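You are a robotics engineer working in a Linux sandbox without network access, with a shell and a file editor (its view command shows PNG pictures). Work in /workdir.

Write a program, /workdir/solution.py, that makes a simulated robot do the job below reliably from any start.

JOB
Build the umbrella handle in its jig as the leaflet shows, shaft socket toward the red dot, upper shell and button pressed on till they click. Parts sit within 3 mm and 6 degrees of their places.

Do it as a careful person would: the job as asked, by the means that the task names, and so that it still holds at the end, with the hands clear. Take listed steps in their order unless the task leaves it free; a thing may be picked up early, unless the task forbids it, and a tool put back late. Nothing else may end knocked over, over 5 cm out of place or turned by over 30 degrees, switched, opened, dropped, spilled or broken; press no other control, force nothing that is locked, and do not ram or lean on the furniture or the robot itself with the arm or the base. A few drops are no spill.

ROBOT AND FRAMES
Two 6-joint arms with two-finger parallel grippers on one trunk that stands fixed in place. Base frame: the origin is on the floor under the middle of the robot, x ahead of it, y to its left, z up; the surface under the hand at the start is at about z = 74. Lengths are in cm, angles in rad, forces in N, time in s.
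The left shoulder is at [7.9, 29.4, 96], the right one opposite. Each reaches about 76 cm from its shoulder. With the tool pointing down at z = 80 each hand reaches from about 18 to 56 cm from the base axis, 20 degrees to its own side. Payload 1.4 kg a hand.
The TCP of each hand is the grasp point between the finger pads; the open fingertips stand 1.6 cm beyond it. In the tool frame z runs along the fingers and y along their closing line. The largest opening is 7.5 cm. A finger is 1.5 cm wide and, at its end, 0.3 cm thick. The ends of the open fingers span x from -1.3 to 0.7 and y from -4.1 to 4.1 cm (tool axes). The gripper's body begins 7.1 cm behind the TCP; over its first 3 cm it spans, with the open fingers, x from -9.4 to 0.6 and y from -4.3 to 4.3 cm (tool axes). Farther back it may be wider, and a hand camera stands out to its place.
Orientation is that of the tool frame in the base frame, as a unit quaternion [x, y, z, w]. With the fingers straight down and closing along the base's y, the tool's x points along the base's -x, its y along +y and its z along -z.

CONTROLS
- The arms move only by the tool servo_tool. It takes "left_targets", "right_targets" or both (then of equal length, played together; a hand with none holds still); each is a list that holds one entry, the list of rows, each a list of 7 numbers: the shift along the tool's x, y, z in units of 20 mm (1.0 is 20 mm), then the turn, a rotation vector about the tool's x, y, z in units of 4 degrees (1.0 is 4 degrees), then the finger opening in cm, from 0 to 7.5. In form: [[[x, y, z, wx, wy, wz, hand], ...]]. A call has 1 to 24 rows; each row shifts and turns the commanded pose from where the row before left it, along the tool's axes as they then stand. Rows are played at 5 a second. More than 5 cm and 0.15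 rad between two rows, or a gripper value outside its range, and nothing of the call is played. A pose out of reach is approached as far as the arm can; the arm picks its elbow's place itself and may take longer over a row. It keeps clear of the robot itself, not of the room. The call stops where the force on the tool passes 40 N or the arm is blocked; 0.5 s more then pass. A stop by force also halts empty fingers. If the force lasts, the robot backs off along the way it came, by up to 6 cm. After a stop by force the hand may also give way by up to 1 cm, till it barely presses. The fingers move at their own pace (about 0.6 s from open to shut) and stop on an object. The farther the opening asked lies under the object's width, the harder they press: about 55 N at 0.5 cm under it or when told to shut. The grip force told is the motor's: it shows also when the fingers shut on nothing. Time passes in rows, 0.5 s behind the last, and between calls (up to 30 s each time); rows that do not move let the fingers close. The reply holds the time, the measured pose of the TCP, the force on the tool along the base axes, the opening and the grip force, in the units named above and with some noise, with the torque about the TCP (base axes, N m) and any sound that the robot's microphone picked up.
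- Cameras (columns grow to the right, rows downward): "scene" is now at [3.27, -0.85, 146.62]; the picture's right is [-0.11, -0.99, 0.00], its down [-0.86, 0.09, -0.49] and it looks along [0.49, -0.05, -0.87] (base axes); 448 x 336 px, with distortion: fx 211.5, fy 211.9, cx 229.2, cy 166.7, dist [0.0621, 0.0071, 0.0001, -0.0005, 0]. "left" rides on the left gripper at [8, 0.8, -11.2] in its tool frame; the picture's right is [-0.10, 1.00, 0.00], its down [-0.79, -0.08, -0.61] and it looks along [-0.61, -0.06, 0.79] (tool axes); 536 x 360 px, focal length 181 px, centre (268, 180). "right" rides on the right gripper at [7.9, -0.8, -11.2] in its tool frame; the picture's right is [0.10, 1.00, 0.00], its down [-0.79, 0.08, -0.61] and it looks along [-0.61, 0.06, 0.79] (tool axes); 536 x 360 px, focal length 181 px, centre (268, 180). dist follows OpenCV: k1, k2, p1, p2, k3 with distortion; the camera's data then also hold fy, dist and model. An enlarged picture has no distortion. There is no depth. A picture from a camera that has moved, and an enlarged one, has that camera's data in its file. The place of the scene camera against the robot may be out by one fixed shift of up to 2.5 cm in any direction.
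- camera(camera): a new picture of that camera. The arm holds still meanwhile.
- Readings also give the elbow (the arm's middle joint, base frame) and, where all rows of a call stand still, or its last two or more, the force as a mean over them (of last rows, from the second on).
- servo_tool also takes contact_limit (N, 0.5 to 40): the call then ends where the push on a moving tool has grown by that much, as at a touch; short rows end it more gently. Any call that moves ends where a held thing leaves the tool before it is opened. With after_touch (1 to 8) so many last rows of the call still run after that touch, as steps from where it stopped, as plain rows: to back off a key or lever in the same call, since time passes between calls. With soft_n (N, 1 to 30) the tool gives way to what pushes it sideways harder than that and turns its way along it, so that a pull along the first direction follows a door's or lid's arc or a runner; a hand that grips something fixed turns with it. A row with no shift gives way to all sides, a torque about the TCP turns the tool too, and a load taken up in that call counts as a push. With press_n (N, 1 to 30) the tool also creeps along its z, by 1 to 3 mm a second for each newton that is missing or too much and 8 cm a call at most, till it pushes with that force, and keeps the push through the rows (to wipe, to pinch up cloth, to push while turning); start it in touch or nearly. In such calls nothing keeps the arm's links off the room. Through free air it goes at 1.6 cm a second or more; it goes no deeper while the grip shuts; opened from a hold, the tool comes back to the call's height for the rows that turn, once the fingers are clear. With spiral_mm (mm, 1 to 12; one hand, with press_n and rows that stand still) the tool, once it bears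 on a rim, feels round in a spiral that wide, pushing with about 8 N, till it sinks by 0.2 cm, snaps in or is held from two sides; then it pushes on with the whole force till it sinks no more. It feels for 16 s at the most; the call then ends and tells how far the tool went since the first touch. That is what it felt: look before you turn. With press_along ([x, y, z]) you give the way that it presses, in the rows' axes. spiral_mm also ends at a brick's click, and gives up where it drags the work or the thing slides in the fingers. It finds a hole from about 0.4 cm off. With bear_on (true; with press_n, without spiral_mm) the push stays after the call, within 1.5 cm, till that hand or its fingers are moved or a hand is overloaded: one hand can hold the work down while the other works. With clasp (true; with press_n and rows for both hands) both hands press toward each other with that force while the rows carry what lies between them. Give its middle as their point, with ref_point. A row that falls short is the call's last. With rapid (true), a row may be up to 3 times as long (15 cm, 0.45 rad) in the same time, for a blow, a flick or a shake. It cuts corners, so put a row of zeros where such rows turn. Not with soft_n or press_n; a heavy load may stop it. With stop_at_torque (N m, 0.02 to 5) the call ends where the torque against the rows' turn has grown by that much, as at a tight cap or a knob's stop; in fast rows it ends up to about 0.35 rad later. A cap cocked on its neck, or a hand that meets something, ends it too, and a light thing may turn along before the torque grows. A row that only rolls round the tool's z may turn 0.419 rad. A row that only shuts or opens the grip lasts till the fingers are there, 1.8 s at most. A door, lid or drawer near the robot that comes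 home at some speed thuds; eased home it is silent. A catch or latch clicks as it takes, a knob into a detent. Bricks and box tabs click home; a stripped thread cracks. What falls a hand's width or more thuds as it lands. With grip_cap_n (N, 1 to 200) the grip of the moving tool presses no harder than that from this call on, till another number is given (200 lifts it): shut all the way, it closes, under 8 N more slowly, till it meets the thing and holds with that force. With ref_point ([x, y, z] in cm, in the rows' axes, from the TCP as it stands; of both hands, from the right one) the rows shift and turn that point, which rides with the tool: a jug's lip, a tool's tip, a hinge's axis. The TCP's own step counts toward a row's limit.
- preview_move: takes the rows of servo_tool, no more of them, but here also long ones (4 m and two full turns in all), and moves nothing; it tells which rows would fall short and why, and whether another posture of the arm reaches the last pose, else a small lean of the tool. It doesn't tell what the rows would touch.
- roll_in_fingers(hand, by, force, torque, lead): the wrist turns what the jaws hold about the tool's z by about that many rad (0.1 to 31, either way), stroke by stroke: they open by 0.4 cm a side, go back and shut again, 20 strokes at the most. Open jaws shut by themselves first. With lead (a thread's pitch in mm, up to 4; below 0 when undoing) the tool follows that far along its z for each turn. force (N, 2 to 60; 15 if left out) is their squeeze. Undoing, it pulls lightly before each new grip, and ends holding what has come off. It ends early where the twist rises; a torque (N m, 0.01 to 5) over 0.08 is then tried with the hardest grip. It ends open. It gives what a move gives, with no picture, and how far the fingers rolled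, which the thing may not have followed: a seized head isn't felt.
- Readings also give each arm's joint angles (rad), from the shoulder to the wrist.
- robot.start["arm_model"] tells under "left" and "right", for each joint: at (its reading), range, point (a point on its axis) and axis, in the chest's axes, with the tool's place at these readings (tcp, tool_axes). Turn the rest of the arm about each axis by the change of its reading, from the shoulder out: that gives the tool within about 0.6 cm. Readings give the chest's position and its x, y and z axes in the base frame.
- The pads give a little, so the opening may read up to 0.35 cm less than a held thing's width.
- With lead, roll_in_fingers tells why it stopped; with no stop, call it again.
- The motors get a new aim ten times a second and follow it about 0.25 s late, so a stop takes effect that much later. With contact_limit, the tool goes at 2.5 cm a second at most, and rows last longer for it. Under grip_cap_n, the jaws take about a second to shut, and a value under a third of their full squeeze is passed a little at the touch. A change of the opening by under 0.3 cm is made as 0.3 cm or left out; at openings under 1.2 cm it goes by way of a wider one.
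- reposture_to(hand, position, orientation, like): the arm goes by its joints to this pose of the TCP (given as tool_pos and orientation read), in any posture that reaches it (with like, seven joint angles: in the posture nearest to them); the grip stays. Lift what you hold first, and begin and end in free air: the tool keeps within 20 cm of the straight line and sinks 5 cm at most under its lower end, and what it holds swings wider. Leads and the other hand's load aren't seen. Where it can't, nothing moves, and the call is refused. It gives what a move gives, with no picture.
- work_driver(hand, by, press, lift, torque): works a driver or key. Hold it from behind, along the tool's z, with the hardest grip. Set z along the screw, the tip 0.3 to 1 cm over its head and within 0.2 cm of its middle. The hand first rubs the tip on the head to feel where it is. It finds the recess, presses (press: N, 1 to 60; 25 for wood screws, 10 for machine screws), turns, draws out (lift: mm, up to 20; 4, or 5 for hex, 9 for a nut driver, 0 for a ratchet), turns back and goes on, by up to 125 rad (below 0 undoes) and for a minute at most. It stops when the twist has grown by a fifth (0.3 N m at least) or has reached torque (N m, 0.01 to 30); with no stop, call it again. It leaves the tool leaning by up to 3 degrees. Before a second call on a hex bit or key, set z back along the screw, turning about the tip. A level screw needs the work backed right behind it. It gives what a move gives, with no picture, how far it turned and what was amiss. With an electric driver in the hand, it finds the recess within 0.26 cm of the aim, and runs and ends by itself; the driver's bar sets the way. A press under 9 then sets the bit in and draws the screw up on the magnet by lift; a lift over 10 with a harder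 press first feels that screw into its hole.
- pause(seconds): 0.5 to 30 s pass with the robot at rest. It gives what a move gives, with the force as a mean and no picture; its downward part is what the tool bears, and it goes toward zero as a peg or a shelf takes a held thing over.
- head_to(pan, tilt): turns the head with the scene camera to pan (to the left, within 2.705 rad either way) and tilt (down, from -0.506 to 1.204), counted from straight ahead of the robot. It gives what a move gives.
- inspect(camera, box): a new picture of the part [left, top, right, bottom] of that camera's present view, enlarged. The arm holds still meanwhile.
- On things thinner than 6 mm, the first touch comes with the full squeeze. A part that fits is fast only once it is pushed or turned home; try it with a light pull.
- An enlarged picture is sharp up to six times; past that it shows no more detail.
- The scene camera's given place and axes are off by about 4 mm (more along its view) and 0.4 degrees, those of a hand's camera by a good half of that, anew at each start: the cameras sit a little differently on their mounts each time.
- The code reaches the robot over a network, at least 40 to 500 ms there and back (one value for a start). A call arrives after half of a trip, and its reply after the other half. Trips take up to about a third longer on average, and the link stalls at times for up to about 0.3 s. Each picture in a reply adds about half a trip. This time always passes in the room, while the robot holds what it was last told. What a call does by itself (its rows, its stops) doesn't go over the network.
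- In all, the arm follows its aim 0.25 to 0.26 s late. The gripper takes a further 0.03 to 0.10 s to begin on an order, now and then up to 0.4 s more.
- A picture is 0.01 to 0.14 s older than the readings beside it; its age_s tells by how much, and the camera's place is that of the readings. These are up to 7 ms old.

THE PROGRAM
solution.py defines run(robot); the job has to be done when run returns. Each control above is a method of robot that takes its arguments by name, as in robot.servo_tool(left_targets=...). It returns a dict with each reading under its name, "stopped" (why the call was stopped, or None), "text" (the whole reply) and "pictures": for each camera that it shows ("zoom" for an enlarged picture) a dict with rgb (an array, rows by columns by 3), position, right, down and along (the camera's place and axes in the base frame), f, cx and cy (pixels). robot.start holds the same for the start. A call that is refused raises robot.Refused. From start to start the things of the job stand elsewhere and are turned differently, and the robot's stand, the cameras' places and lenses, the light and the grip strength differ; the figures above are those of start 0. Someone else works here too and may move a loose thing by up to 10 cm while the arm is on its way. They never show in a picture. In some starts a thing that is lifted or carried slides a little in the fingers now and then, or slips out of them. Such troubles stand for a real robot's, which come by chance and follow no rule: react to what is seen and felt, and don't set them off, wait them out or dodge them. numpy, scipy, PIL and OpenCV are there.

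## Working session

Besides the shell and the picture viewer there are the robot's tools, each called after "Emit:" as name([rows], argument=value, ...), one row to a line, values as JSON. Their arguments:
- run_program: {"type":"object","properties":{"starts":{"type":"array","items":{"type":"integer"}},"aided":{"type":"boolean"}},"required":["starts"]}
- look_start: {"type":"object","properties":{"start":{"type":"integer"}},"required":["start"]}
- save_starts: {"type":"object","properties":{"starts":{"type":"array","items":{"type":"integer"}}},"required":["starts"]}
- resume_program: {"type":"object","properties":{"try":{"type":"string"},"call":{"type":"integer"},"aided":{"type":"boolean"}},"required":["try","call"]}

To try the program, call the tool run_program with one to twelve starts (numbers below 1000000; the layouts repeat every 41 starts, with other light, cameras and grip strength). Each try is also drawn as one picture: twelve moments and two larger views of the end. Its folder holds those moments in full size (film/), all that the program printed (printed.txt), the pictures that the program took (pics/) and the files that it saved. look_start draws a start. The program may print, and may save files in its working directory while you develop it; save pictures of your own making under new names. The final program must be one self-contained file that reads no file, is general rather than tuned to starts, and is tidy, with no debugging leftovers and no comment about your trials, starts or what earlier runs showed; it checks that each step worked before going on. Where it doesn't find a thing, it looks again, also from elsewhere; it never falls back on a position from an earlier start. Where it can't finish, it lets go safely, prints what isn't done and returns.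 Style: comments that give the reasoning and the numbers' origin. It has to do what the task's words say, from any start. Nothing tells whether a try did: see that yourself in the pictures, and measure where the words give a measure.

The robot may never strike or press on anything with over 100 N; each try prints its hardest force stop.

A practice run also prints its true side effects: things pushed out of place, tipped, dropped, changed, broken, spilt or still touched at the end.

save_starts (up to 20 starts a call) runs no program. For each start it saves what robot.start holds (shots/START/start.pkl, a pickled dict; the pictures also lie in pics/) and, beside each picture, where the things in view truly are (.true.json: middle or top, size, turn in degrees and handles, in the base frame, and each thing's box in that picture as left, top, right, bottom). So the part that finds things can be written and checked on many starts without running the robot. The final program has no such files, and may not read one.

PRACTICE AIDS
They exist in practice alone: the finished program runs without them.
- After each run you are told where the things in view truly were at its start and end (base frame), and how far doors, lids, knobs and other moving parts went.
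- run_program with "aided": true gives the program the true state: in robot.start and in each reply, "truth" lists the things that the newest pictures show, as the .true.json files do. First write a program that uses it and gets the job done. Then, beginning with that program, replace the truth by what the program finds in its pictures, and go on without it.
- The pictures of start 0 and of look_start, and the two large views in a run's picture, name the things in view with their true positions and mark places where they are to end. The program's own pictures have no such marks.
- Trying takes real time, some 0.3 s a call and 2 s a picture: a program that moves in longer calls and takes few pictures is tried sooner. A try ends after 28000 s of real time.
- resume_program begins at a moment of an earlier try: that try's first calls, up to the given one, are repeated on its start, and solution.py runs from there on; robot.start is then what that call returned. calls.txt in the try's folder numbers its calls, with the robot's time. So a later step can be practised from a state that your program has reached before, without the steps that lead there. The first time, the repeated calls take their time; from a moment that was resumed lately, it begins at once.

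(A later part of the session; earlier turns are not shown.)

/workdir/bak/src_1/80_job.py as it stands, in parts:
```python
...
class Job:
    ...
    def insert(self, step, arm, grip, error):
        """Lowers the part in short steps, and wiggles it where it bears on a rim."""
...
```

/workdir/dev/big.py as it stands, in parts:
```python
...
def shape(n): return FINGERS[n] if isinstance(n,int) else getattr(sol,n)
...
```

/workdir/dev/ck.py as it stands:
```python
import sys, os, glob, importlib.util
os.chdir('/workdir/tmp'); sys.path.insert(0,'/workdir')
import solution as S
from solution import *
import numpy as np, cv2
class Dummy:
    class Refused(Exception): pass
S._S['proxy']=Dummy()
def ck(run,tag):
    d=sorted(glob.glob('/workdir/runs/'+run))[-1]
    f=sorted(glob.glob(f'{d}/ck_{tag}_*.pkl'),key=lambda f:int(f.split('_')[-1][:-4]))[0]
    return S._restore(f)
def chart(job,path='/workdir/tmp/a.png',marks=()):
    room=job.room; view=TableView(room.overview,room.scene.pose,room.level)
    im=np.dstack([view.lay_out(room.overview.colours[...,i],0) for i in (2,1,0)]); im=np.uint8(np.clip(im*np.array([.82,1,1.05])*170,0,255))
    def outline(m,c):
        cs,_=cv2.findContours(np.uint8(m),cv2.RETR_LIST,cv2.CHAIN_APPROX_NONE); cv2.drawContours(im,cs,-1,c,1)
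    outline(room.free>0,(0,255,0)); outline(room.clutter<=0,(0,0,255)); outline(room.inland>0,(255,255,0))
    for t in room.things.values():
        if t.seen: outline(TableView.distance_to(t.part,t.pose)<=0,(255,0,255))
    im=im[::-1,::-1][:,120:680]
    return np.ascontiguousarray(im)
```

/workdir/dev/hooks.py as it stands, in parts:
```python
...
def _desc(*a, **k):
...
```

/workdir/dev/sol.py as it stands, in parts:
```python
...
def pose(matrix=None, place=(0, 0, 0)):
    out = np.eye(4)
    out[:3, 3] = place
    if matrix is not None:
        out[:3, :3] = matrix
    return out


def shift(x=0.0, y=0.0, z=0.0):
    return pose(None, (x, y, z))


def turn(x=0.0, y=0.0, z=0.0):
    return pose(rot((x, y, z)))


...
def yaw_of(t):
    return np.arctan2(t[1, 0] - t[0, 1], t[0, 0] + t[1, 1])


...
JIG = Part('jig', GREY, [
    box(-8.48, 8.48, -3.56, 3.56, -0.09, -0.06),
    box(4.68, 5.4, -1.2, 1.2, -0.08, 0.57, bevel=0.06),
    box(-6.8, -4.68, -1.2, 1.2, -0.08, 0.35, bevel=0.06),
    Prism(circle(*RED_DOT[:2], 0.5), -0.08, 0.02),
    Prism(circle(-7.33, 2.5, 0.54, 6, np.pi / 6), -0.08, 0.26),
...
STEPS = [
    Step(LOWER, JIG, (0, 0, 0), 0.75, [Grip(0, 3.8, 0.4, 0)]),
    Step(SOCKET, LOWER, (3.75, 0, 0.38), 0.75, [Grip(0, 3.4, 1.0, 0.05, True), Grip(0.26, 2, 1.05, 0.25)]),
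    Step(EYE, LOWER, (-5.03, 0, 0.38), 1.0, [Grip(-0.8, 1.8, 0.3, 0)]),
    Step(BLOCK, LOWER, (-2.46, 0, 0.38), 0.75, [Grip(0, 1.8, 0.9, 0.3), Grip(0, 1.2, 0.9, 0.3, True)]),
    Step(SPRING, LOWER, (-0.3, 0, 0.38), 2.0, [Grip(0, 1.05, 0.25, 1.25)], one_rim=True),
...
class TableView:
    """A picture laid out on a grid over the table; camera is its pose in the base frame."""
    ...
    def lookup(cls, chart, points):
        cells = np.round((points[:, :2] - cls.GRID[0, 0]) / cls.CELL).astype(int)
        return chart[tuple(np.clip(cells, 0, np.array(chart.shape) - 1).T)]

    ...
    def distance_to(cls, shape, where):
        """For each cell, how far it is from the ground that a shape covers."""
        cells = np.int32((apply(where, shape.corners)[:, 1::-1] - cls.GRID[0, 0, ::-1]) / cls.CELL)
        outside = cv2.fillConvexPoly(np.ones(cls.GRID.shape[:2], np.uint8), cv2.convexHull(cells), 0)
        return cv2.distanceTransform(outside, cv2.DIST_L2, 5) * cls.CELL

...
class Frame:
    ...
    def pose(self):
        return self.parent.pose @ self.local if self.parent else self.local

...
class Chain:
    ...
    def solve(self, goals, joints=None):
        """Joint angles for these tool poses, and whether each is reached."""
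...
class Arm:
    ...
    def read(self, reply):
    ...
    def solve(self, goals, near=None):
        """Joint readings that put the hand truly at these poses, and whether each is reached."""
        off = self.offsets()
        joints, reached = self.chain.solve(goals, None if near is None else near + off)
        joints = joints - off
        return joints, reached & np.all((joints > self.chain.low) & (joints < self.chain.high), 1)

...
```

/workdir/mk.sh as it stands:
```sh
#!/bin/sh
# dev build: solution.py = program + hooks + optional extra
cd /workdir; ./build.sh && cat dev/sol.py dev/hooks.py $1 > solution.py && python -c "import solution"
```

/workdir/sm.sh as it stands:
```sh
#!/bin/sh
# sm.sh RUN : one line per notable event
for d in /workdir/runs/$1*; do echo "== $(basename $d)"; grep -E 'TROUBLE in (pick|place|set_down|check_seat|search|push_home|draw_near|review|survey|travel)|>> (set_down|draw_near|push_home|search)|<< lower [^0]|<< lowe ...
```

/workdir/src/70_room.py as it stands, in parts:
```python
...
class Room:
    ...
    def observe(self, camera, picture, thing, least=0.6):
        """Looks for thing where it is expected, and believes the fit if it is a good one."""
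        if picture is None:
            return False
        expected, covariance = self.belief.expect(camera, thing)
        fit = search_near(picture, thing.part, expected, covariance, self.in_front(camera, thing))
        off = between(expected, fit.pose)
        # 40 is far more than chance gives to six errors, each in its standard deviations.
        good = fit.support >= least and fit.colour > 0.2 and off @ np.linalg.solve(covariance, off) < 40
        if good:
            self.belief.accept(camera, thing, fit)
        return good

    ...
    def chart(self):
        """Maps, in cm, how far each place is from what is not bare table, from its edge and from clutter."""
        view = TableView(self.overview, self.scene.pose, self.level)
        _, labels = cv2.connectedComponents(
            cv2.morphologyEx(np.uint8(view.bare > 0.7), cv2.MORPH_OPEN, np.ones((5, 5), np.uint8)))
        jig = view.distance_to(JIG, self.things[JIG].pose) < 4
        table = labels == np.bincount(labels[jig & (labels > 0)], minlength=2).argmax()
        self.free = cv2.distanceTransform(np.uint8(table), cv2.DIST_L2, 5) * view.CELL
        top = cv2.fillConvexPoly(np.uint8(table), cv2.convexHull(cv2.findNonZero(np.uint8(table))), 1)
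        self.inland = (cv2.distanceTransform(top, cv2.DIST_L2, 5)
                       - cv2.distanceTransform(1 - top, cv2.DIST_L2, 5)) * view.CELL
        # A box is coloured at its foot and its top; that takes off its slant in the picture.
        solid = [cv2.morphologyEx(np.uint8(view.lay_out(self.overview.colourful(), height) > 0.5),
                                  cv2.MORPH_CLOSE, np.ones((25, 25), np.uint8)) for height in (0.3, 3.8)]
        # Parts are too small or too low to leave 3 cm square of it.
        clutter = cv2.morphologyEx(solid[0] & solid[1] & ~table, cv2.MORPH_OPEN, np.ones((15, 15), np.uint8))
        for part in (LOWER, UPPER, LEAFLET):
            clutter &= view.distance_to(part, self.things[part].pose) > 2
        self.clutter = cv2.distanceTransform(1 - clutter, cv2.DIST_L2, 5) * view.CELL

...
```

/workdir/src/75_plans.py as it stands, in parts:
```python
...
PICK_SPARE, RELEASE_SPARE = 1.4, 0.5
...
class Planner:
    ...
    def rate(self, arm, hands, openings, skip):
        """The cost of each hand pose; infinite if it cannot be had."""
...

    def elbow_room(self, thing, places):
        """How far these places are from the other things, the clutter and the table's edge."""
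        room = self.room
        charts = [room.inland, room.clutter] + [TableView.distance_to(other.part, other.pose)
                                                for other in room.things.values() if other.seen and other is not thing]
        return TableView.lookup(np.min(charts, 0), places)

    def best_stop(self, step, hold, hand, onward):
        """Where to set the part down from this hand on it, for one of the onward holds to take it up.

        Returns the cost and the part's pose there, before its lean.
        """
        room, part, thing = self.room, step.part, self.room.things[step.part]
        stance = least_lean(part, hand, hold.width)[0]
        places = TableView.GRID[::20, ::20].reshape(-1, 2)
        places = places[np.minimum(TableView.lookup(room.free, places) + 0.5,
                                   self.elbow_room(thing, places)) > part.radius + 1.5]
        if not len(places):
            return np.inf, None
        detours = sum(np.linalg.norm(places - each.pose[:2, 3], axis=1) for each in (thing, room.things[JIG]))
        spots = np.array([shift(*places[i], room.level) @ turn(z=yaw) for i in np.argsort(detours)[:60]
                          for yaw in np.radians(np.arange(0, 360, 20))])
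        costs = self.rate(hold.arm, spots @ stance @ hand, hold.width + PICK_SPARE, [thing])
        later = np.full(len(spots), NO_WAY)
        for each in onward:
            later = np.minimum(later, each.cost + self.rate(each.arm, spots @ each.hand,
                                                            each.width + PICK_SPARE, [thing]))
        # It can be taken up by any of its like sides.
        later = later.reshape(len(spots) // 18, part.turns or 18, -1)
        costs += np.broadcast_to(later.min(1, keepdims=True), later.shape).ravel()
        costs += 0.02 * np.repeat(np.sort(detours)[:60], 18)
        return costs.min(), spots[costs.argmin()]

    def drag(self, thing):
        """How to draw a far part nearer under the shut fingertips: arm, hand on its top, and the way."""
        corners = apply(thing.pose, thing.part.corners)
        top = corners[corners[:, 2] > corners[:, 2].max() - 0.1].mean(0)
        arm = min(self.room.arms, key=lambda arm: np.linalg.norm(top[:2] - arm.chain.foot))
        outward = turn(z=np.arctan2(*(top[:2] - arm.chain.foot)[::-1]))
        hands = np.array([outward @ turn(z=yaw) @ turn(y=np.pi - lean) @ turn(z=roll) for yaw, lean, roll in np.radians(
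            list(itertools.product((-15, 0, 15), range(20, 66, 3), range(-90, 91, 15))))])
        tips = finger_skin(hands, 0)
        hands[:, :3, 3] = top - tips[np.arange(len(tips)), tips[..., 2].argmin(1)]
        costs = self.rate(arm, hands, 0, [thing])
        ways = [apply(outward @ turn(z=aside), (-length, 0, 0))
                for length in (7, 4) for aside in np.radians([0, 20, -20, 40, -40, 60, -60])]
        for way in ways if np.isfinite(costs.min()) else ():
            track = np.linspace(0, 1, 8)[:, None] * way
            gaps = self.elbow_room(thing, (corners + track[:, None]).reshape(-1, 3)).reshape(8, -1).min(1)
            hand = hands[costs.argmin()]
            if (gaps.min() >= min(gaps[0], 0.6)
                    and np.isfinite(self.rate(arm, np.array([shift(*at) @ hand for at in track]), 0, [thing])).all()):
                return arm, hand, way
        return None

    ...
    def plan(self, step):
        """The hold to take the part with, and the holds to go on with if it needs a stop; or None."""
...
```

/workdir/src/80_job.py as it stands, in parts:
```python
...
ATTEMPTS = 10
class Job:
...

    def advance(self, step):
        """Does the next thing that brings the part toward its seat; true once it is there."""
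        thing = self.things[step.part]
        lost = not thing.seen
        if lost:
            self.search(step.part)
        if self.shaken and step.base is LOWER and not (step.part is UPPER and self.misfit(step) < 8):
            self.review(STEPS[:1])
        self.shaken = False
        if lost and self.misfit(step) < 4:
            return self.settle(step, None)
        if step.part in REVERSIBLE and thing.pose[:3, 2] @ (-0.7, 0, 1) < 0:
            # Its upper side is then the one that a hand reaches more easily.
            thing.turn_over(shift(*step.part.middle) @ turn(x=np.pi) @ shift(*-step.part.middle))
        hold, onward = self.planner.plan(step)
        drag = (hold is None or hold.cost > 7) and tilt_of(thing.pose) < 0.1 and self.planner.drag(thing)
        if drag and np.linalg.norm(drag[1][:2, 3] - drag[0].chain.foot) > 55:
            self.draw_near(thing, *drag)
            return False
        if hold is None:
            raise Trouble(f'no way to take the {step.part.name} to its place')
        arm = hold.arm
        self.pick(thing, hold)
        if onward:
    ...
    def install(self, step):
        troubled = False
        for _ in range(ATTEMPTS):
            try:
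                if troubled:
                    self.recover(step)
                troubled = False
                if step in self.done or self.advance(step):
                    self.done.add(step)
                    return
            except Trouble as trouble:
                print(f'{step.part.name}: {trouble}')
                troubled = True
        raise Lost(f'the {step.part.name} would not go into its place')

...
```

View /workdir/tmp/a.png

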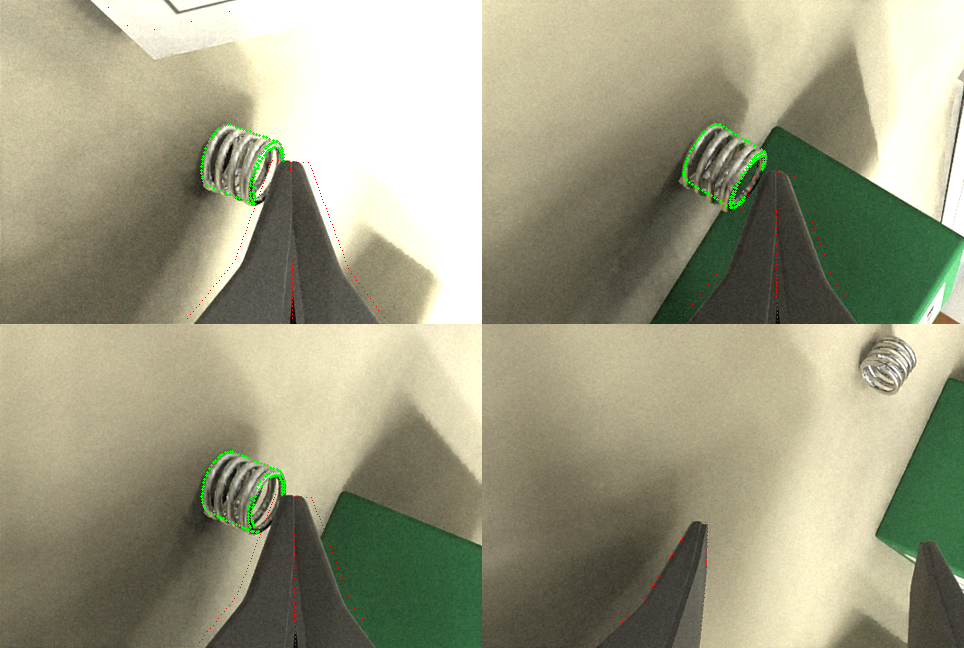

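```bash
cd /workdir; cat > dev/rp.py <<'P'
class F:
    def __init__(s,p): s.p='/workdir/src/'+p; s.s=open(s.p).read()
    def __call__(s,a,b):
        assert s.s.count(a)==1,(a,s.s.count(a)); s.s=s.s.replace(a,b); open(s.p,'w').write(s.s)
P
python - <<'P'
import sys; sys.path.insert(0,'dev')
from rp import F
r=F('70_room.py')
r('''        # 40 is far more than chance gives to six errors, each in its standard deviations.
        good = fit.support >= least and fit.colour > 0.2 and off @ np.linalg.solve(covariance, off) < 40
''','''        # Colours fade in the hand's shade; the edges then have to make up for it.
        # 40 is far more than chance gives to six errors, each in its standard deviations.
        good = fit.support >= least + max(0, 0.2 - fit.colour) and off @ np.linalg.solve(covariance, off) < 40
''')
r('''        self.free = cv2.distanceTransform(np.uint8(table), cv2.DIST_L2, 5) * view.CELL
''','''        # The parts, with their shadows, will not stay where they are.
        parts = [view.distance_to(step.part, self.things[step.part].pose) < 2
                 for step in STEPS if self.things[step.part].seen]
        self.free = cv2.distanceTransform(np.uint8(np.any([table, *parts], 0)), cv2.DIST_L2, 5) * view.CELL
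''')
r=F('75_plans.py')
r('''        places = TableView.GRID[::20, ::20].reshape(-1, 2)
        places = places[np.minimum(TableView.lookup(room.free, places) + 0.5,
                                   self.elbow_room(thing, places)) > part.radius + 1.5]
        if not len(places):
            return np.inf, None
        detours = sum(np.linalg.norm(places - each.pose[:2, 3], axis=1) for each in (thing, room.things[JIG]))
        spots = np.array([shift(*places[i], room.level) @ turn(z=yaw) for i in np.argsort(detours)[:60]
                          for yaw in np.radians(np.arange(0, 360, 20))])
        costs = self.rate(hold.arm, spots @ stance @ hand, hold.width + PICK_SPARE, [thing])
''','''        space = np.minimum(room.free + 0.5, self.elbow_room(thing))
        places = TableView.GRID[::13, ::13][space[::13, ::13] > 2]
        turns = np.array([turn(z=yaw) for yaw in np.radians(np.arange(0, 360, 20))])
        rims = part.point[::8] @ turns[:, :2, :3].transpose(0, 2, 1) + places[:, None, None]
        margins = TableView.lookup(space, rims.reshape(-1, 2)).reshape(rims.shape[:3]).min(2)
        # 1.5 cm round the part are needed, 3 are welcome.
        crowded = np.where(margins > 1.5, np.maximum(0, 3 - margins), np.inf)
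        for each in (thing, room.things[JIG]):
            crowded += 0.02 * np.linalg.norm(places - each.pose[:2, 3], axis=1)[:, None]
        chosen = np.argsort(crowded.min(1))[:70]
        spots = np.vstack([shift(*places[i], room.level) @ turns for i in chosen])
        costs = crowded[chosen].ravel() + self.rate(hold.arm, spots @ stance @ hand, hold.width + PICK_SPARE, [thing])
''')
r('''        costs += 0.02 * np.repeat(np.sort(detours)[:60], 18)
''','')
r('''    def elbow_room(self, thing, places):
        """How far these places are from the other things, the clutter and the table's edge."""
''','''    def elbow_room(self, thing):
        """Maps how far each place is from the other things, the clutter and the table's edge."""
''')
r("        return TableView.lookup(np.min(charts, 0), places)\n","        return np.min(charts, 0)\n")
r('''        top = corners[corners[:, 2] > corners[:, 2].max() - 0.1].mean(0)
        arm = min(self.room.arms, key=lambda arm: np.linalg.norm(top[:2] - arm.chain.foot))
        outward = turn(z=np.arctan2(*(top[:2] - arm.chain.foot)[::-1]))
''','''        face = corners[corners[:, 2] > corners[:, 2].max() - 0.1]
        top = face.mean(0)
        arm = min(self.room.arms, key=lambda arm: np.linalg.norm(top[:2] - arm.chain.foot))
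        outward = turn(z=np.arctan2(*(top[:2] - arm.chain.foot)[::-1]))
        # Pressed near its far edge, a narrow part is least apt to tip.
        top += outward[:3, 0] * min(0.6 * ((face - top) @ outward[:3, 0]).max(), 0.5)
''')
r('''        for way in ways if np.isfinite(costs.min()) else ():
''','''        space = self.elbow_room(thing)
        for way in ways if np.isfinite(costs.min()) else ():
''')
r("gaps = self.elbow_room(thing, (corners","gaps = TableView.lookup(space, (corners")
r=F('80_job.py')
r("drag = (hold is None or hold.cost > 7) and","drag = (hold is None or (hold.cost > 7 and mishaps > 1)) and")
r("def advance(self, step):","def advance(self, step, mishaps):")
r('''        troubled = False
        for _ in range(ATTEMPTS):
''','''        troubled, mishaps = False, 0
        for _ in range(ATTEMPTS):
''')
r("self.advance(step):","self.advance(step, mishaps):")
r("                troubled = True\n","                troubled, mishaps = True, mishaps + 1\n")
P
./mk.sh; cat > dev/q2.py <<'P'
from ck import *
import time
for a in sys.argv[1:]:
    run,tag=a.split(':'); tag=int(tag)
    job=ck(run,tag); step=STEPS[tag]; pl=job.planner; th=job.things[step.part]
    if tag==0: job.room.chart()
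    t=time.time(); hold,onward=pl.plan(step)
    print(a,S._desc(0,hold) if hold else None,[S._desc(0,o) for o in onward or []],round(time.time()-t,1))
    if onward:
        c,spot=pl.best_stop(step,hold,hold.hand,onward); print('   ',round(c,1),spot[:3,3],np.degrees(yaw_of(spot)),'from',th.pose[:3,3],np.degrees(yaw_of(th.pose)))
P
cd dev; python q2.py 027_start1:0 027_start7:0 027_start3:0 027_start0:6 027_start4:4 027_start4:1
```

```text
2236 lines
027_start1:0 right w3.8 grip pitch 15 cost 0.0 ['left w3.8 grip pitch 15 cost 3.8'] 1.2
    4.1 [41.2   -4.6   74.049] -100.0 from [39.469 -4.708 74.049] 174.18343839621022
027_start7:0 left w3.8 grip pitch -0 cost 0.1 ['left w3.8 grip pitch -10 cost 2.2'] 1.4
    2.7 [28.2   24.    74.023] 59.99999999999999 from [25.977 19.543 74.023] 138.42598710342403
027_start3:0 right w3.8 grip pitch 15 cost 0.0 ['left w3.8 grip pitch 10 cost 3.2'] 1.9
    3.6 [38.6    8.4   74.013] 0.0 from [34.029  6.172 74.013] 151.22928232694522
027_start0:6 right w3.8 grip pitch 15 cost 0.0 ['left w3.8 grip pitch -20 cost 3.0', 'left w3.8 grip pitch 25 cost 5.3'] 1.4
    4.0 [36.    -4.6   73.981] -120.00000000000001 from [ 37.497 -15.78   73.981] 112.01537081337037
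027_start4:4 None [] 2.9
027_start4:1 right w3.4 grip pitch 15 cost 0.0 ['left w2 grip pitch 35 cost 6.4', 'right w2 grip pitch 30 cost 6.5', 'right w3.4 grip pitch 20 cost 7.2'] 3.2
    6.9 [ 41.2   -12.4    74.034] 20.0 from [ 47.764 -11.606  74.034] 146.66302593115407
```

Emit:
run_program(starts=[1,2,3,7,9,10,11,12,17,37])

```text
start 1: the program ran to its end; ended at 1228 s after 676 calls; force stops 0; side effects: none; picture: runs/028_start1/film.png
truly, at the start (base frame, cm): blue lower shell middle [39.1, -4.7, 75.2], turned 174.0 degrees; cream shaft socket middle [38.0, 8.9, 75.0], turned 22.0 degrees; white catch middle [44.3, -17.9, 74.5], turned 17.0 degrees; yellow lock block middle [52.4, -12.6, 74.8], turned -56.0 degrees; black strap eye middle [31.4, 6.6, 74.5], turned 139.0 degrees; blue upper shell middle [54.1, -21.6, 75.0], turned 130.0 degrees; red button middle [66.2, -19.0, 74.6], turned 34.0 degrees; blue parts box middle [66.5, -33.9, 76.0], turned -41.0 degrees; leaflet middle [66.4, 12.4, 87.3], turned -43.0 degrees; yellow parts box middle [73.5, -26.9, 76.0], turned -48.0 degrees
truly, at the end (base frame, cm): blue lower shell middle [46.7, -0.6, 75.9], turned -46.0 degrees; cream shaft socket middle [49.1, -3.5, 75.8], turned -44.0 degrees; white catch middle [46.2, -1.4, 75.8], turned -46.0 degrees; black strap eye middle [43.4, 3.2, 75.8], turned -48.0 degrees; blue upper shell middle [45.9, -1.5, 75.9], turned -46.0 degrees; red button middle [50.7, 4.0, 75.6], turned 48.0 degrees
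truly, parts that move: small brown carton left bottom flap turns from 90 (shut) to 0 (open) degrees: 0 at the start, 0 to 0 on the way, 0 at the end; small brown carton left wall turns from 90 (shut) to 0 (open) degrees: 2 at the start, 2 to 2 on the way, 2 at the end; small brown carton left top flap turns from 90 (shut) to 0 (open) degrees: 0 at the start, 0 to 0 on the way, 0 at the end
lower shell: the lower shell is not where it was
button: the upper shell does not show in its place
button: no way to take the button to its place
button: no way to take the button to its place
button: no way to take the button to its place
button: no way to take the button to its place
button: no way to take the button to its place
button: no way to take the button to its place
button: no way to take the button to its place
button: no way to take the button to its place
button: no way to take the button to its place
Giving up: the button would not go into its place
Not in place: button
calls 676 clock 1228 real 1914 cpu 289

start 2: the program ran to its end; ended at 944 s after 549 calls; force stops 0; side effects: uh spring is still touched; picture: runs/028_start2/film.png
truly, at the start (base frame, cm): blue lower shell middle [33.1, 6.6, 75.2], turned 48.0 degrees; cream shaft socket middle [42.5, -4.3, 75.0], turned -16.0 degrees; white catch middle [42.3, 3.4, 74.5], turned 40.0 degrees; yellow lock block middle [50.2, -10.7, 74.8], turned -32.0 degrees; black strap eye middle [40.4, 13.1, 74.5], turned 140.0 degrees; blue upper shell middle [58.4, -23.3, 75.0], turned 138.0 degrees; red button middle [54.2, -8.1, 74.6], turned 32.0 degrees; leaflet middle [71.8, 15.7, 87.3], turned -46.0 degrees
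truly, at the end (base frame, cm): blue lower shell middle [51.2, 3.9, 76.2], turned -45.0 degrees; cream shaft socket middle [53.8, 1.2, 76.4], turned -45.0 degrees; steel spring middle [50.8, 3.9, 82.4], turned -82.0 degrees; white catch middle [42.3, 3.4, 74.5], turned 40.0 degrees; yellow lock block middle [49.4, 5.6, 76.2], turned -45.0 degrees; black strap eye middle [47.6, 7.4, 75.9], turned -45.0 degrees; blue upper shell middle [58.4, -23.3, 75.0], turned 138.0 degrees; leaflet middle [71.8, 15.7, 87.3], turned -46.0 degrees; green parts box middle [80.6, -19.8, 76.0], turned -43.0 degrees; yellow parts box middle [73.5, -26.9, 76.0], turned -48.0 degrees; blue parts box middle [66.5, -33.9, 76.0], turned -41.0 degrees
truly, parts that move: small brown carton left bottom flap turns from 90 (shut) to 0 (open) degrees: 0 at the start, 0 to 0 on the way, 0 at the end; small brown carton front bottom flap turns from 90 (shut) to 0 (open) degrees: 0 at the start, 0 to 0 on the way, 0 at the end; small brown carton left wall turns from 90 (shut) to 0 (open) degrees: 2 at the start, 2 to 2 on the way, 2 at the end
spring: the spring does not go in
spring: no place to set the spring down
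spring: no place to set the spring down
spring: no place to set the spring down
spring: no place to set the spring down
spring: no place to set the spring down
spring: no place to set the spring down
spring: no place to set the spring down
spring: no place to set the spring down
spring: no place to set the spring down
Giving up: the spring would not go into its place
Giving up: no place to set the spring down
Not in place: spring, catch, upper shell, button
calls 549 clock 944 real 1656 cpu 122

start 3: the program ran to its end; ended at 977 s after 601 calls; force stops 0; side effects: none; picture: runs/028_start3/film.png
truly, at the start (base frame, cm): blue lower shell middle [33.1, 6.1, 75.2], turned 151.0 degrees; cream shaft socket middle [46.1, -0.8, 75.0], turned -135.0 degrees; white catch middle [47.2, -12.8, 74.5], turned 72.0 degrees; yellow lock block middle [35.5, 23.0, 74.8], turned 150.0 degrees; black strap eye middle [44.9, 24.3, 74.5], turned 150.0 degrees; blue upper shell middle [52.5, -7.5, 75.0], turned -88.0 degrees; red button middle [64.6, -2.4, 74.6], turned 125.0 degrees; leaflet middle [65.3, 22.7, 87.3], turned -47.0 degrees
truly, at the end (base frame, cm): blue lower shell middle [51.3, 11.0, 76.2], turned -45.0 degrees; cream shaft socket middle [53.9, 8.4, 76.4], turned -45.0 degrees; white catch middle [51.4, 10.9, 76.8], turned -44.0 degrees; yellow lock block middle [49.5, 12.8, 76.2], turned -45.0 degrees; black strap eye middle [47.7, 14.6, 75.9], turned -45.0 degrees; blue upper shell middle [51.3, 11.0, 77.4], turned -45.0 degrees; red button middle [51.1, 11.2, 78.6], turned 127.0 degrees
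truly, parts that move: small brown carton left bottom flap turns from 90 (shut) to 0 (open) degrees: 0 at the start, 0 to 0 on the way, 0 at the end; small brown carton front bottom flap turns from 90 (shut) to 0 (open) degrees: 0 at the start, 0 to 0 on the way, 0 at the end; small brown carton left wall turns from 90 (shut) to 0 (open) degrees: 2 at the start, 2 to 2 on the way, 2 at the end; small brown carton left top flap turns from 90 (shut) to 0 (open) degrees: 0 at the start, 0 to 0 on the way, 0 at the end
catch: the catch is not where it was
The handle is built.
calls 601 clock 977 real 1468 cpu 103

start 7: the program ran to its end; ended at 1075 s after 647 calls; force stops 0; side effects: none; picture: runs/028_start7/film.png
truly, at the start (base frame, cm): blue lower shell middle [25.3, 19.4, 75.2], turned 138.0 degrees; cream shaft socket middle [34.3, 12.0, 75.0], turned 7.0 degrees; white catch middle [32.9, 20.6, 74.5], turned 26.0 degrees; yellow lock block middle [20.1, 17.3, 74.8], turned 148.0 degrees; black strap eye middle [54.4, 2.7, 74.5], turned 85.0 degrees; blue upper shell middle [49.3, -3.7, 75.0], turned 130.0 degrees; red button middle [36.9, 4.9, 74.6], turned 2.0 degrees; leaflet middle [58.5, 32.5, 87.3], turned -47.0 degrees; light switch rocker middle [48.5, 62.6, 124.3], turned to 7.0 degrees (shut -7.0, open 7.0); blue parts box middle [59.4, -19.8, 76.0], turned -41.0 degrees
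truly, at the end (base frame, cm): blue lower shell middle [44.2, 18.0, 76.2], turned -45.0 degrees; cream shaft socket middle [46.9, 15.3, 76.4], turned -45.0 degrees; white catch middle [44.3, 17.9, 76.8], turned -45.0 degrees; yellow lock block middle [42.5, 19.8, 76.2], turned 135.0 degrees; black strap eye middle [40.6, 21.6, 75.9], turned -44.0 degrees; blue upper shell middle [44.2, 18.0, 77.4], turned -45.0 degrees; red button middle [44.0, 18.3, 78.6], turned -5.0 degrees; light switch rocker middle [48.5, 62.6, 124.3], turned to 7.0 degrees (shut -7.0, open 7.0)
truly, parts that move: light switch rocker turns from -7 (shut) to 7 (open) degrees: 7 at the start, 7 to 7 on the way, 7 at the end; small brown carton left bottom flap turns from 90 (shut) to 0 (open) degrees: 0 at the start, 0 to 0 on the way, 0 at the end; small brown carton front bottom flap turns from 90 (shut) to 0 (open) degrees: 0 at the start, 0 to 0 on the way, 0 at the end; small brown carton left wall turns from 90 (shut) to 0 (open) degrees: 2 at the start, 2 to 2 on the way, 2 at the end; small brown carton left top flap turns from 90 (shut) to 0 (open) degrees: 0 at the start, 0 to 0 on the way, 0 at the end
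strap eye: the lower shell does not show in its place
The handle is built.
calls 647 clock 1075 real 1693 cpu 111

start 9: the program ran to its end; ended at 850 s after 568 calls; force stops 0; side effects: none; picture: runs/028_start9/film.png
truly, at the start (base frame, cm): blue lower shell middle [42.3, 16.9, 75.2], turned -101.0 degrees; cream shaft socket middle [57.7, 6.9, 75.0], turned 144.0 degrees; steel spring middle [40.8, -5.5, 74.4], turned 44.0 degrees; white catch middle [49.8, -4.5, 74.5], turned -46.0 degrees; yellow lock block middle [47.6, -16.9, 74.8], turned 169.0 degrees; black strap eye middle [33.8, -4.2, 74.5], turned -94.0 degrees; blue upper shell middle [63.2, -12.3, 75.0], turned 109.0 degrees; red button middle [42.8, -2.5, 74.6], turned 105.0 degrees; leaflet middle [70.5, 15.1, 87.3], turned -43.0 degrees
truly, at the end (base frame, cm): blue lower shell middle [51.2, 3.9, 76.2], turned -45.0 degrees; cream shaft socket middle [53.8, 1.3, 76.4], turned -45.0 degrees; steel spring middle [51.1, 4.1, 75.8], turned -153.0 degrees; yellow lock block middle [49.5, 5.6, 76.2], turned 135.0 degrees; black strap eye middle [47.7, 7.5, 75.9], turned -45.0 degrees; blue upper shell middle [51.2, 3.9, 77.4], turned -44.0 degrees; red button middle [51.0, 4.1, 78.6], turned 127.0 degrees
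truly, parts that move: light switch rocker turns from -7 (shut) to 7 (open) degrees: 7 at the start, 7 to 7 on the way, 7 at the end; small brown carton left bottom flap turns from 90 (shut) to 0 (open) degrees: 0 at the start, 0 to 0 on the way, 0 at the end; small brown carton front bottom flap turns from 90 (shut) to 0 (open) degrees: 0 at the start, 0 to 0 on the way, 0 at the end; small brown carton left wall turns from 90 (shut) to 0 (open) degrees: 2 at the start, 2 to 2 on the way, 2 at the end; small brown carton left top flap turns from 90 (shut) to 0 (open) degrees: 0 at the start, 0 to 0 on the way, 0 at the end
The handle is built.
calls 568 clock 850 real 1368 cpu 111

start 10: the program ran to its end; ended at 1009 s after 541 calls; force stops 0; side effects: none; picture: runs/028_start10/film.png
truly, at the start (base frame, cm): blue lower shell middle [36.6, 19.7, 75.2], turned 7.0 degrees; cream shaft socket middle [60.3, -12.7, 75.0], turned -42.0 degrees; steel spring middle [42.2, -10.3, 74.4], turned 87.0 degrees; white catch middle [52.3, -3.6, 74.5], turned 78.0 degrees; yellow lock block middle [24.6, 9.2, 74.8], turned 42.0 degrees; black strap eye middle [62.5, 11.1, 74.5], turned -176.0 degrees; blue upper shell middle [39.6, 3.7, 75.0], turned -159.0 degrees; red button middle [41.7, 13.4, 74.6], turned -54.0 degrees; leaflet middle [67.6, 26.2, 87.3], turned -41.0 degrees
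truly, at the end (base frame, cm): blue lower shell middle [51.3, 11.0, 76.2], turned -45.0 degrees; cream shaft socket middle [53.9, 8.3, 76.4], turned -46.0 degrees; steel spring middle [51.0, 11.2, 75.8], turned 143.0 degrees; white catch middle [51.5, 10.8, 76.8], turned -44.0 degrees; yellow lock block middle [49.6, 12.7, 76.2], turned -45.0 degrees; black strap eye middle [47.7, 14.5, 75.9], turned -45.0 degrees; blue upper shell middle [51.3, 11.0, 77.4], turned -45.0 degrees; red button middle [51.1, 11.2, 78.6], turned -40.0 degrees
truly, parts that move: small brown carton left bottom flap turns from 90 (shut) to 0 (open) degrees: 0 at the start, 0 to 0 on the way, 0 at the end; small brown carton front bottom flap turns from 90 (shut) to 0 (open) degrees: 0 at the start, 0 to 0 on the way, 0 at the end; small brown carton left wall turns from 90 (shut) to 0 (open) degrees: 2 at the start, 2 to 2 on the way, 2 at the end; small brown carton left top flap turns from 90 (shut) to 0 (open) degrees: 0 at the start, 0 to 0 on the way, 0 at the end
The handle is built.
calls 541 clock 1008 real 1455 cpu 93

start 11: the program ran to its end; ended at 770 s after 498 calls; force stops 0; side effects: none; picture: runs/028_start11/film.png
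truly, at the start (base frame, cm): blue lower shell middle [43.1, 18.6, 75.2], turned 142.0 degrees; cream shaft socket middle [46.9, -9.3, 75.0], turned 171.0 degrees; white catch middle [42.8, 1.1, 74.5], turned -8.0 degrees; yellow lock block middle [30.1, 18.4, 74.8], turned 101.0 degrees; black strap eye middle [35.7, 9.9, 74.5], turned 45.0 degrees; blue upper shell middle [46.0, -18.1, 75.0], turned -146.0 degrees; red button middle [30.6, -12.4, 74.6], turned -151.0 degrees; blue parts box middle [33.0, -36.0, 76.0], turned -86.0 degrees; yellow parts box middle [43.0, -36.0, 76.0], turned -93.0 degrees; green parts box middle [53.0, -36.0, 76.0], turned -88.0 degrees
truly, at the end (base frame, cm): blue lower shell middle [49.0, 1.5, 76.2], turned -90.0 degrees; cream shaft socket middle [48.9, -2.3, 76.4], turned -91.0 degrees; yellow lock block middle [49.0, 3.9, 76.2], turned 90.0 degrees; black strap eye middle [48.9, 6.5, 75.9], turned -90.0 degrees; blue upper shell middle [49.0, 1.5, 77.4], turned -90.0 degrees; red button middle [49.0, 1.8, 78.6], turned -131.0 degrees; small brown carton left bottom flap middle [34.0, -56.5, 74.9], turned to 0.0 degrees (shut 90.0, open 0.0); small brown carton front bottom flap middle [33.6, -60.0, 74.2], turned to 0.0 degrees (shut 90.0, open 0.0); blue parts box middle [33.0, -36.0, 76.0], turned -86.0 degrees; small brown carton left wall middle [43.0, -56.5, 74.9], turned to 2.0 degrees (shut 90.0, open 0.0); small brown carton middle [43.0, -60.0, 74.2], turned -90.0 degrees; yellow parts box middle [43.0, -36.0, 76.0], turned -93.0 degrees; small brown carton back bottom flap middle [33.6, -77.0, 75.2], turned to 0.0 degrees (shut 90.0, open 0.0); small brown carton left top flap middle [52.0, -56.5, 74.9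], turned to 0.0 degrees (shut 90.0, open 0.0)
truly, parts that move: small brown carton left bottom flap turns from 90 (shut) to 0 (open) degrees: 0 at the start, 0 to 0 on the way, 0 at the end; small brown carton front bottom flap turns from 90 (shut) to 0 (open) degrees: 0 at the start, 0 to 0 on the way, 0 at the end; small brown carton left wall turns from 90 (shut) to 0 (open) degrees: 2 at the start, 2 to 2 on the way, 2 at the end; small brown carton left top flap turns from 90 (shut) to 0 (open) degrees: 0 at the start, 0 to 0 on the way, 0 at the end; small brown carton back bottom flap turns from 90 (shut) to 0 (open) degrees: 0 at the start, 0 to 0 on the way, 0 at the end; small brown carton front top flap turns from 90 (shut) to 0 (open) degrees: 0 at the start, 0 to 0 on the way, 0 at the end
The handle is built.
calls 498 clock 770 real 1156 cpu 89

start 12: the program ran to its end; ended at 964 s after 527 calls; force stops 0; side effects: none; picture: runs/028_start12/film.png
truly, at the start (base frame, cm): blue lower shell middle [45.2, 20.2, 75.2], turned -31.0 degrees; cream shaft socket middle [30.4, -17.7, 75.0], turned -180.0 degrees; steel spring middle [37.7, -0.6, 74.4], turned -110.0 degrees; white catch middle [38.1, -13.0, 74.5], turned -67.0 degrees; yellow lock block middle [38.9, -20.3, 74.8], turned 23.0 degrees; black strap eye middle [33.3, 8.7, 74.5], turned -137.0 degrees; blue upper shell middle [46.6, -9.3, 75.0], turned 74.0 degrees; red button middle [34.7, -7.8, 74.6], turned -119.0 degrees; yellow parts box middle [38.0, -31.0, 76.0], turned -93.0 degrees; blue parts box middle [28.0, -31.0, 76.0], turned -86.0 degrees; green parts box middle [48.0, -31.0, 76.0], turned -88.0 degrees; leaflet middle [64.9, 1.4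, 87.3], turned -85.0 degrees; small brown carton left wall middle [38.0, -51.5, 74.9], turned to 2.0 degrees (shut 90.0, open 0.0); small brown carton left bottom flap middle [29.0, -51.5, 74.9], turned to 0.0 degrees (shut 90.0, open 0.0); small brown carton left top flap middle [47.0, -51.5, 74.9], turned to 0.0 degrees (shut 90.0, open 0.0); small brown carton middle [38.0, -55.0, 74.2], turned -90.0 degrees
truly, at the end (base frame, cm): blue lower shell middle [44.0, 6.5, 76.2], turned -90.0 degrees; cream shaft socket middle [43.9, 2.7, 76.4], turned -90.0 degrees; steel spring middle [43.9, 6.8, 75.8], turned -104.0 degrees; white catch middle [44.0, 6.3, 76.8], turned -90.0 degrees; yellow lock block middle [44.0, 8.9, 76.2], turned 90.0 degrees; black strap eye middle [44.0, 11.5, 75.9], turned -90.0 degrees; blue upper shell middle [44.0, 6.5, 77.4], turned -91.0 degrees; red button middle [44.0, 6.8, 78.6], turned -111.0 degrees; small brown carton left bottom flap middle [29.0, -51.5, 74.9], turned to 0.0 degrees (shut 90.0, open 0.0); small brown carton front bottom flap middle [28.6, -55.0, 74.2], turned to 0.0 degrees (shut 90.0, open 0.0); blue parts box middle [28.0, -31.0, 76.0], turned -86.0 degrees; small brown carton back bottom flap middle [28.6, -72.0, 75.2], turned to 0.0 degrees (shut 90.0, open 0.0); small brown carton left wall middle [38.0, -51.5, 74.9], turned to 2.0 degrees (shut 90.0, open 0.0); small brown carton back wall middle [38.0, -72.0, 75.2], turned to 178.0 degrees (shut 90.0, open 0.0); yellow parts box middle [38.0, -31.0, 76.0], turned -93.0 degrees; small brown carton left top flap middle [47.0, -51.5, 74.9], turned to 0.0 degrees (shut 90.0, open 0.0)
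truly, parts that move: small brown carton left wall turns from 90 (shut) to 0 (open) degrees: 2 at the start, 2 to 2 on the way, 2 at the end; small brown carton left bottom flap turns from 90 (shut) to 0 (open) degrees: 0 at the start, 0 to 0 on the way, 0 at the end; small brown carton left top flap turns from 90 (shut) to 0 (open) degrees: 0 at the start, 0 to 0 on the way, 0 at the end; small brown carton front bottom flap turns from 90 (shut) to 0 (open) degrees: 0 at the start, 0 to 0 on the way, 0 at the end; small brown carton front top flap turns from 90 (shut) to 0 (open) degrees: 0 at the start, 0 to 0 on the way, 0 at the end; small brown carton back bottom flap turns from 90 (shut) to 0 (open) degrees: 0 at the start, 0 to 0 on the way, 0 at the end; small brown carton back wall turns from 90 (shut) to 0 (open) degrees: 178 at the start, 178 to 178 on the way, 178 at the end
The handle is built.
calls 527 clock 964 real 1452 cpu 92

start 17: the program ran to its end; ended at 998 s after 615 calls; force stops 0; side effects: none; picture: runs/028_start17/film.png
truly, at the start (base frame, cm): blue lower shell middle [35.3, 20.6, 75.2], turned -28.0 degrees; cream shaft socket middle [55.7, 9.9, 75.0], turned 129.0 degrees; white catch middle [55.0, 0.3, 74.5], turned -105.0 degrees; yellow lock block middle [70.1, 4.8, 74.8], turned -153.0 degrees; black strap eye middle [39.3, 8.3, 74.5], turned -171.0 degrees; blue upper shell middle [28.8, 12.5, 75.0], turned 106.0 degrees; red button middle [46.5, 3.8, 74.6], turned 113.0 degrees; leaflet middle [62.4, 34.2, 87.3], turned -43.0 degrees; blue parts box middle [62.9, -16.3, 76.0], turned -41.0 degrees
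truly, at the end (base frame, cm): blue lower shell middle [47.7, 21.5, 76.2], turned -45.0 degrees; cream shaft socket middle [50.4, 18.8, 76.4], turned -46.0 degrees; white catch middle [47.8, 21.4, 76.8], turned -46.0 degrees; black strap eye middle [44.2, 25.1, 75.9], turned -45.0 degrees; blue upper shell middle [47.7, 21.5, 77.4], turned -46.0 degrees; red button middle [47.5, 21.8, 78.6], turned 113.0 degrees
truly, parts that move: light switch rocker turns from -7 (shut) to 7 (open) degrees: 7 at the start, 7 to 7 on the way, 7 at the end; small brown carton left wall turns from 90 (shut) to 0 (open) degrees: 2 at the start, 2 to 2 on the way, 2 at the end; small brown carton left top flap turns from 90 (shut) to 0 (open) degrees: 0 at the start, 0 to 0 on the way, 0 at the end; small brown carton left bottom flap turns from 90 (shut) to 0 (open) degrees: 0 at the start, 0 to 0 on the way, 0 at the end; small brown carton front bottom flap turns from 90 (shut) to 0 (open) degrees: 0 at the start, 0 to 0 on the way, 0 at the end; small brown carton front top flap turns from 90 (shut) to 0 (open) degrees: 0 at the start, 0 to 0 on the way, 0 at the end
button: the button is not where it was
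The handle is built.
calls 615 clock 998 real 1567 cpu 119

start 37: the program ran to its end; ended at 626 s after 362 calls; force stops 1, the hardest at 40 N; side effects: none; picture: runs/028_start37/film.png
truly, at the start (base frame, cm): blue lower shell middle [47.4, 18.9, 75.2], turned -115.0 degrees; cream shaft socket middle [74.8, -8.4, 75.0], turned -30.0 degrees; steel spring middle [30.3, 9.2, 74.4], turned -80.0 degrees; white catch middle [43.6, 6.4, 74.5], turned -3.0 degrees; yellow lock block middle [36.2, 11.9, 74.8], turned -133.0 degrees; black strap eye middle [56.4, -17.6, 74.5], turned -125.0 degrees; blue upper shell middle [59.6, -7.8, 75.0], turned -177.0 degrees; red button middle [37.1, 16.5, 74.6], turned -136.0 degrees; leaflet middle [75.2, 23.9, 87.3], turned -47.0 degrees
truly, at the end (base frame, cm): blue lower shell middle [58.4, 10.9, 76.2], turned -45.0 degrees; cream shaft socket middle [64.4, -21.4, 75.0], turned -68.0 degrees; steel spring middle [30.3, 9.2, 74.4], turned -80.0 degrees; white catch middle [43.6, 6.4, 74.5], turned -3.0 degrees; yellow lock block middle [36.2, 11.9, 74.8], turned -133.0 degrees; black strap eye middle [56.4, -17.6, 74.5], turned -125.0 degrees; blue upper shell middle [59.6, -7.8, 75.0], turned -177.0 degrees; red button middle [37.1, 16.5, 74.6], turned -136.0 degrees
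truly, parts that move: light switch rocker turns from -7 (shut) to 7 (open) degrees: 7 at the start, 7 to 7 on the way, 7 at the end; small brown carton left bottom flap turns from 90 (shut) to 0 (open) degrees: 0 at the start, 0 to 0 on the way, 0 at the end; small brown carton front bottom flap turns from 90 (shut) to 0 (open) degrees: 0 at the start, 0 to 0 on the way, 0 at the end; small brown carton left wall turns from 90 (shut) to 0 (open) degrees: 2 at the start, 2 to 2 on the way, 2 at the end; small brown carton left top flap turns from 90 (shut) to 0 (open) degrees: 0 at the start, 0 to 0 on the way, 0 at the end; small brown carton front top flap turns from 90 (shut) to 0 (open) degrees: 0 at the start, 0 to 0 on the way, 0 at the end
shaft socket: the fingers did not close on the shaft socket
shaft socket: the right arm was stopped: stopped in row 6 (right hand): the force on the tool passed its limit at 40 N (the readings are from after the stop); the commanded pose is now the measured one
shaft socket: the right arm fell short
shaft socket: the shaft socket is not where it was
shaft socket: the fingers did not close on the shaft socket
shaft socket: the fingers did not close on the shaft socket
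Giving up: the shaft socket would not go into its place
Not in place: shaft socket, strap eye, lock block, spring, catch, upper shell, button
calls 362 clock 626 real 749 cpu 96
```

```bash
cd /workdir; ./sm.sh 028 | cut -c1-420 | grep -v -E '^[0-9]+ \|[0-9]\|;?$'
```

```text
== 028_start1
39 |0|;59 set_down lower shell right;70 lower 0.33;82 pick the lower shell is not where it was;84 search lower shell;112 set_down lower shell right;122 lower 0.31
217 |2|;238 set_down strap eye left
411 |5|;425 set_down catch right
508 |6|;527 set_down upper shell right;541 lower 0.4;600 snap@11N
606 |7|;673 check_seat the upper shell does not show in its place;
== 028_start10
139 |2|;164 set_down strap eye left
329 |5|;345 set_down catch right
432 |6|;477 snap@13N
483 |7|;531 snap@10N;
== 028_start11
348 |6|;367 set_down upper shell right;381 lower 0.33;437 snap@10N
443 |7|;489 snap@8N;
== 028_start12
231 |4|;276 lower 1.12
367 |6|;425 snap@10N
431 |7|;484 push_home button;515 lower 0.91;519 snap@11N;
== 028_start17
132 |2|;146 set_down strap eye left;158 lower 0.31;208 lower 0.88;210 sweep False 0.0
245 |3|;259 set_down lock block left;274 lower 0.44
374 |5|;388 set_down catch left;401 lower 0.31
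463 |6|;479 set_down upper shell left;491 lower 0.31;541 snap@13N
547 |7|;551 pick the button is not where it was;553 search button;606 snap@10N;
== 028_start2
145 |2|;161 set_down strap eye left
267 |4|;331 lower 0.37;358 lower 1.06;390 lower 0.47;412 lower 0.47;445 lower 0.76;447 sweep False 0.04;474 lower 0.84;505 lower 0.79;507 sweep False 0.05;538 lower 0.82;540 sweep False 0.02;544 place the spring does not go in;547 set_down spring left;547 set_down no place to set the spring down;549 set_down spring left;549 set_down no place to set the spring down;549 set_down spring left;549 set_down no place to set
== 028_start3
47 |0|;61 set_down lower shell right;75 lower 0.3
171 |2|;187 set_down strap eye left
338 |5|;357 set_down catch right;385 pick the catch is not where it was;387 search catch
452 |6|;470 set_down upper shell right;481 lower 0.32;540 snap@9N
546 |7|;592 snap@8N;
== 028_start37
36 |0|;78 lower 0.47;79 sweep True -0.26
87 |1|;87 draw_near shaft socket right [72.2 -8.8 77.2];125 lower 0.92;131 search shaft socket;135 draw_near shaft socket right [70.8 -8.3 77.3];168 lower 0.9;174 search shaft socket;211 pick the fingers did not close on the shaft socket;213 servo_tool right {} STOP stopped in row 6 (right hand): the force on the tool passed its limit at 40 N (th;215 draw_near shaft socket right [69.7 -8.5 77.3];223 draw_near the rig
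== 028_start7
50 |0|;69 set_down lower shell left
176 |2|;197 set_down strap eye left;210 lower 0.35;265 lower 1.39;267 sweep False 0.02;291 lower 1.33;293 sweep False 0.02;299 place the lower shell does not show in its place;301 set_down strap eye left;313 lower 0.29
506 |6|;526 set_down upper shell left;540 lower 0.37;589 snap@13N
595 |7|;638 snap@10N;
== 028_start9
49 |0|;93 lower 0.53;95 sweep False 0.03;117 lower 0.54;119 sweep False -0.08
150 |1|;163 set_down shaft socket left;176 lower 0.29
420 |6|;443 set_down upper shell right;457 lower 0.55;513 snap@5N
519 |7|;559 snap@8N;
```

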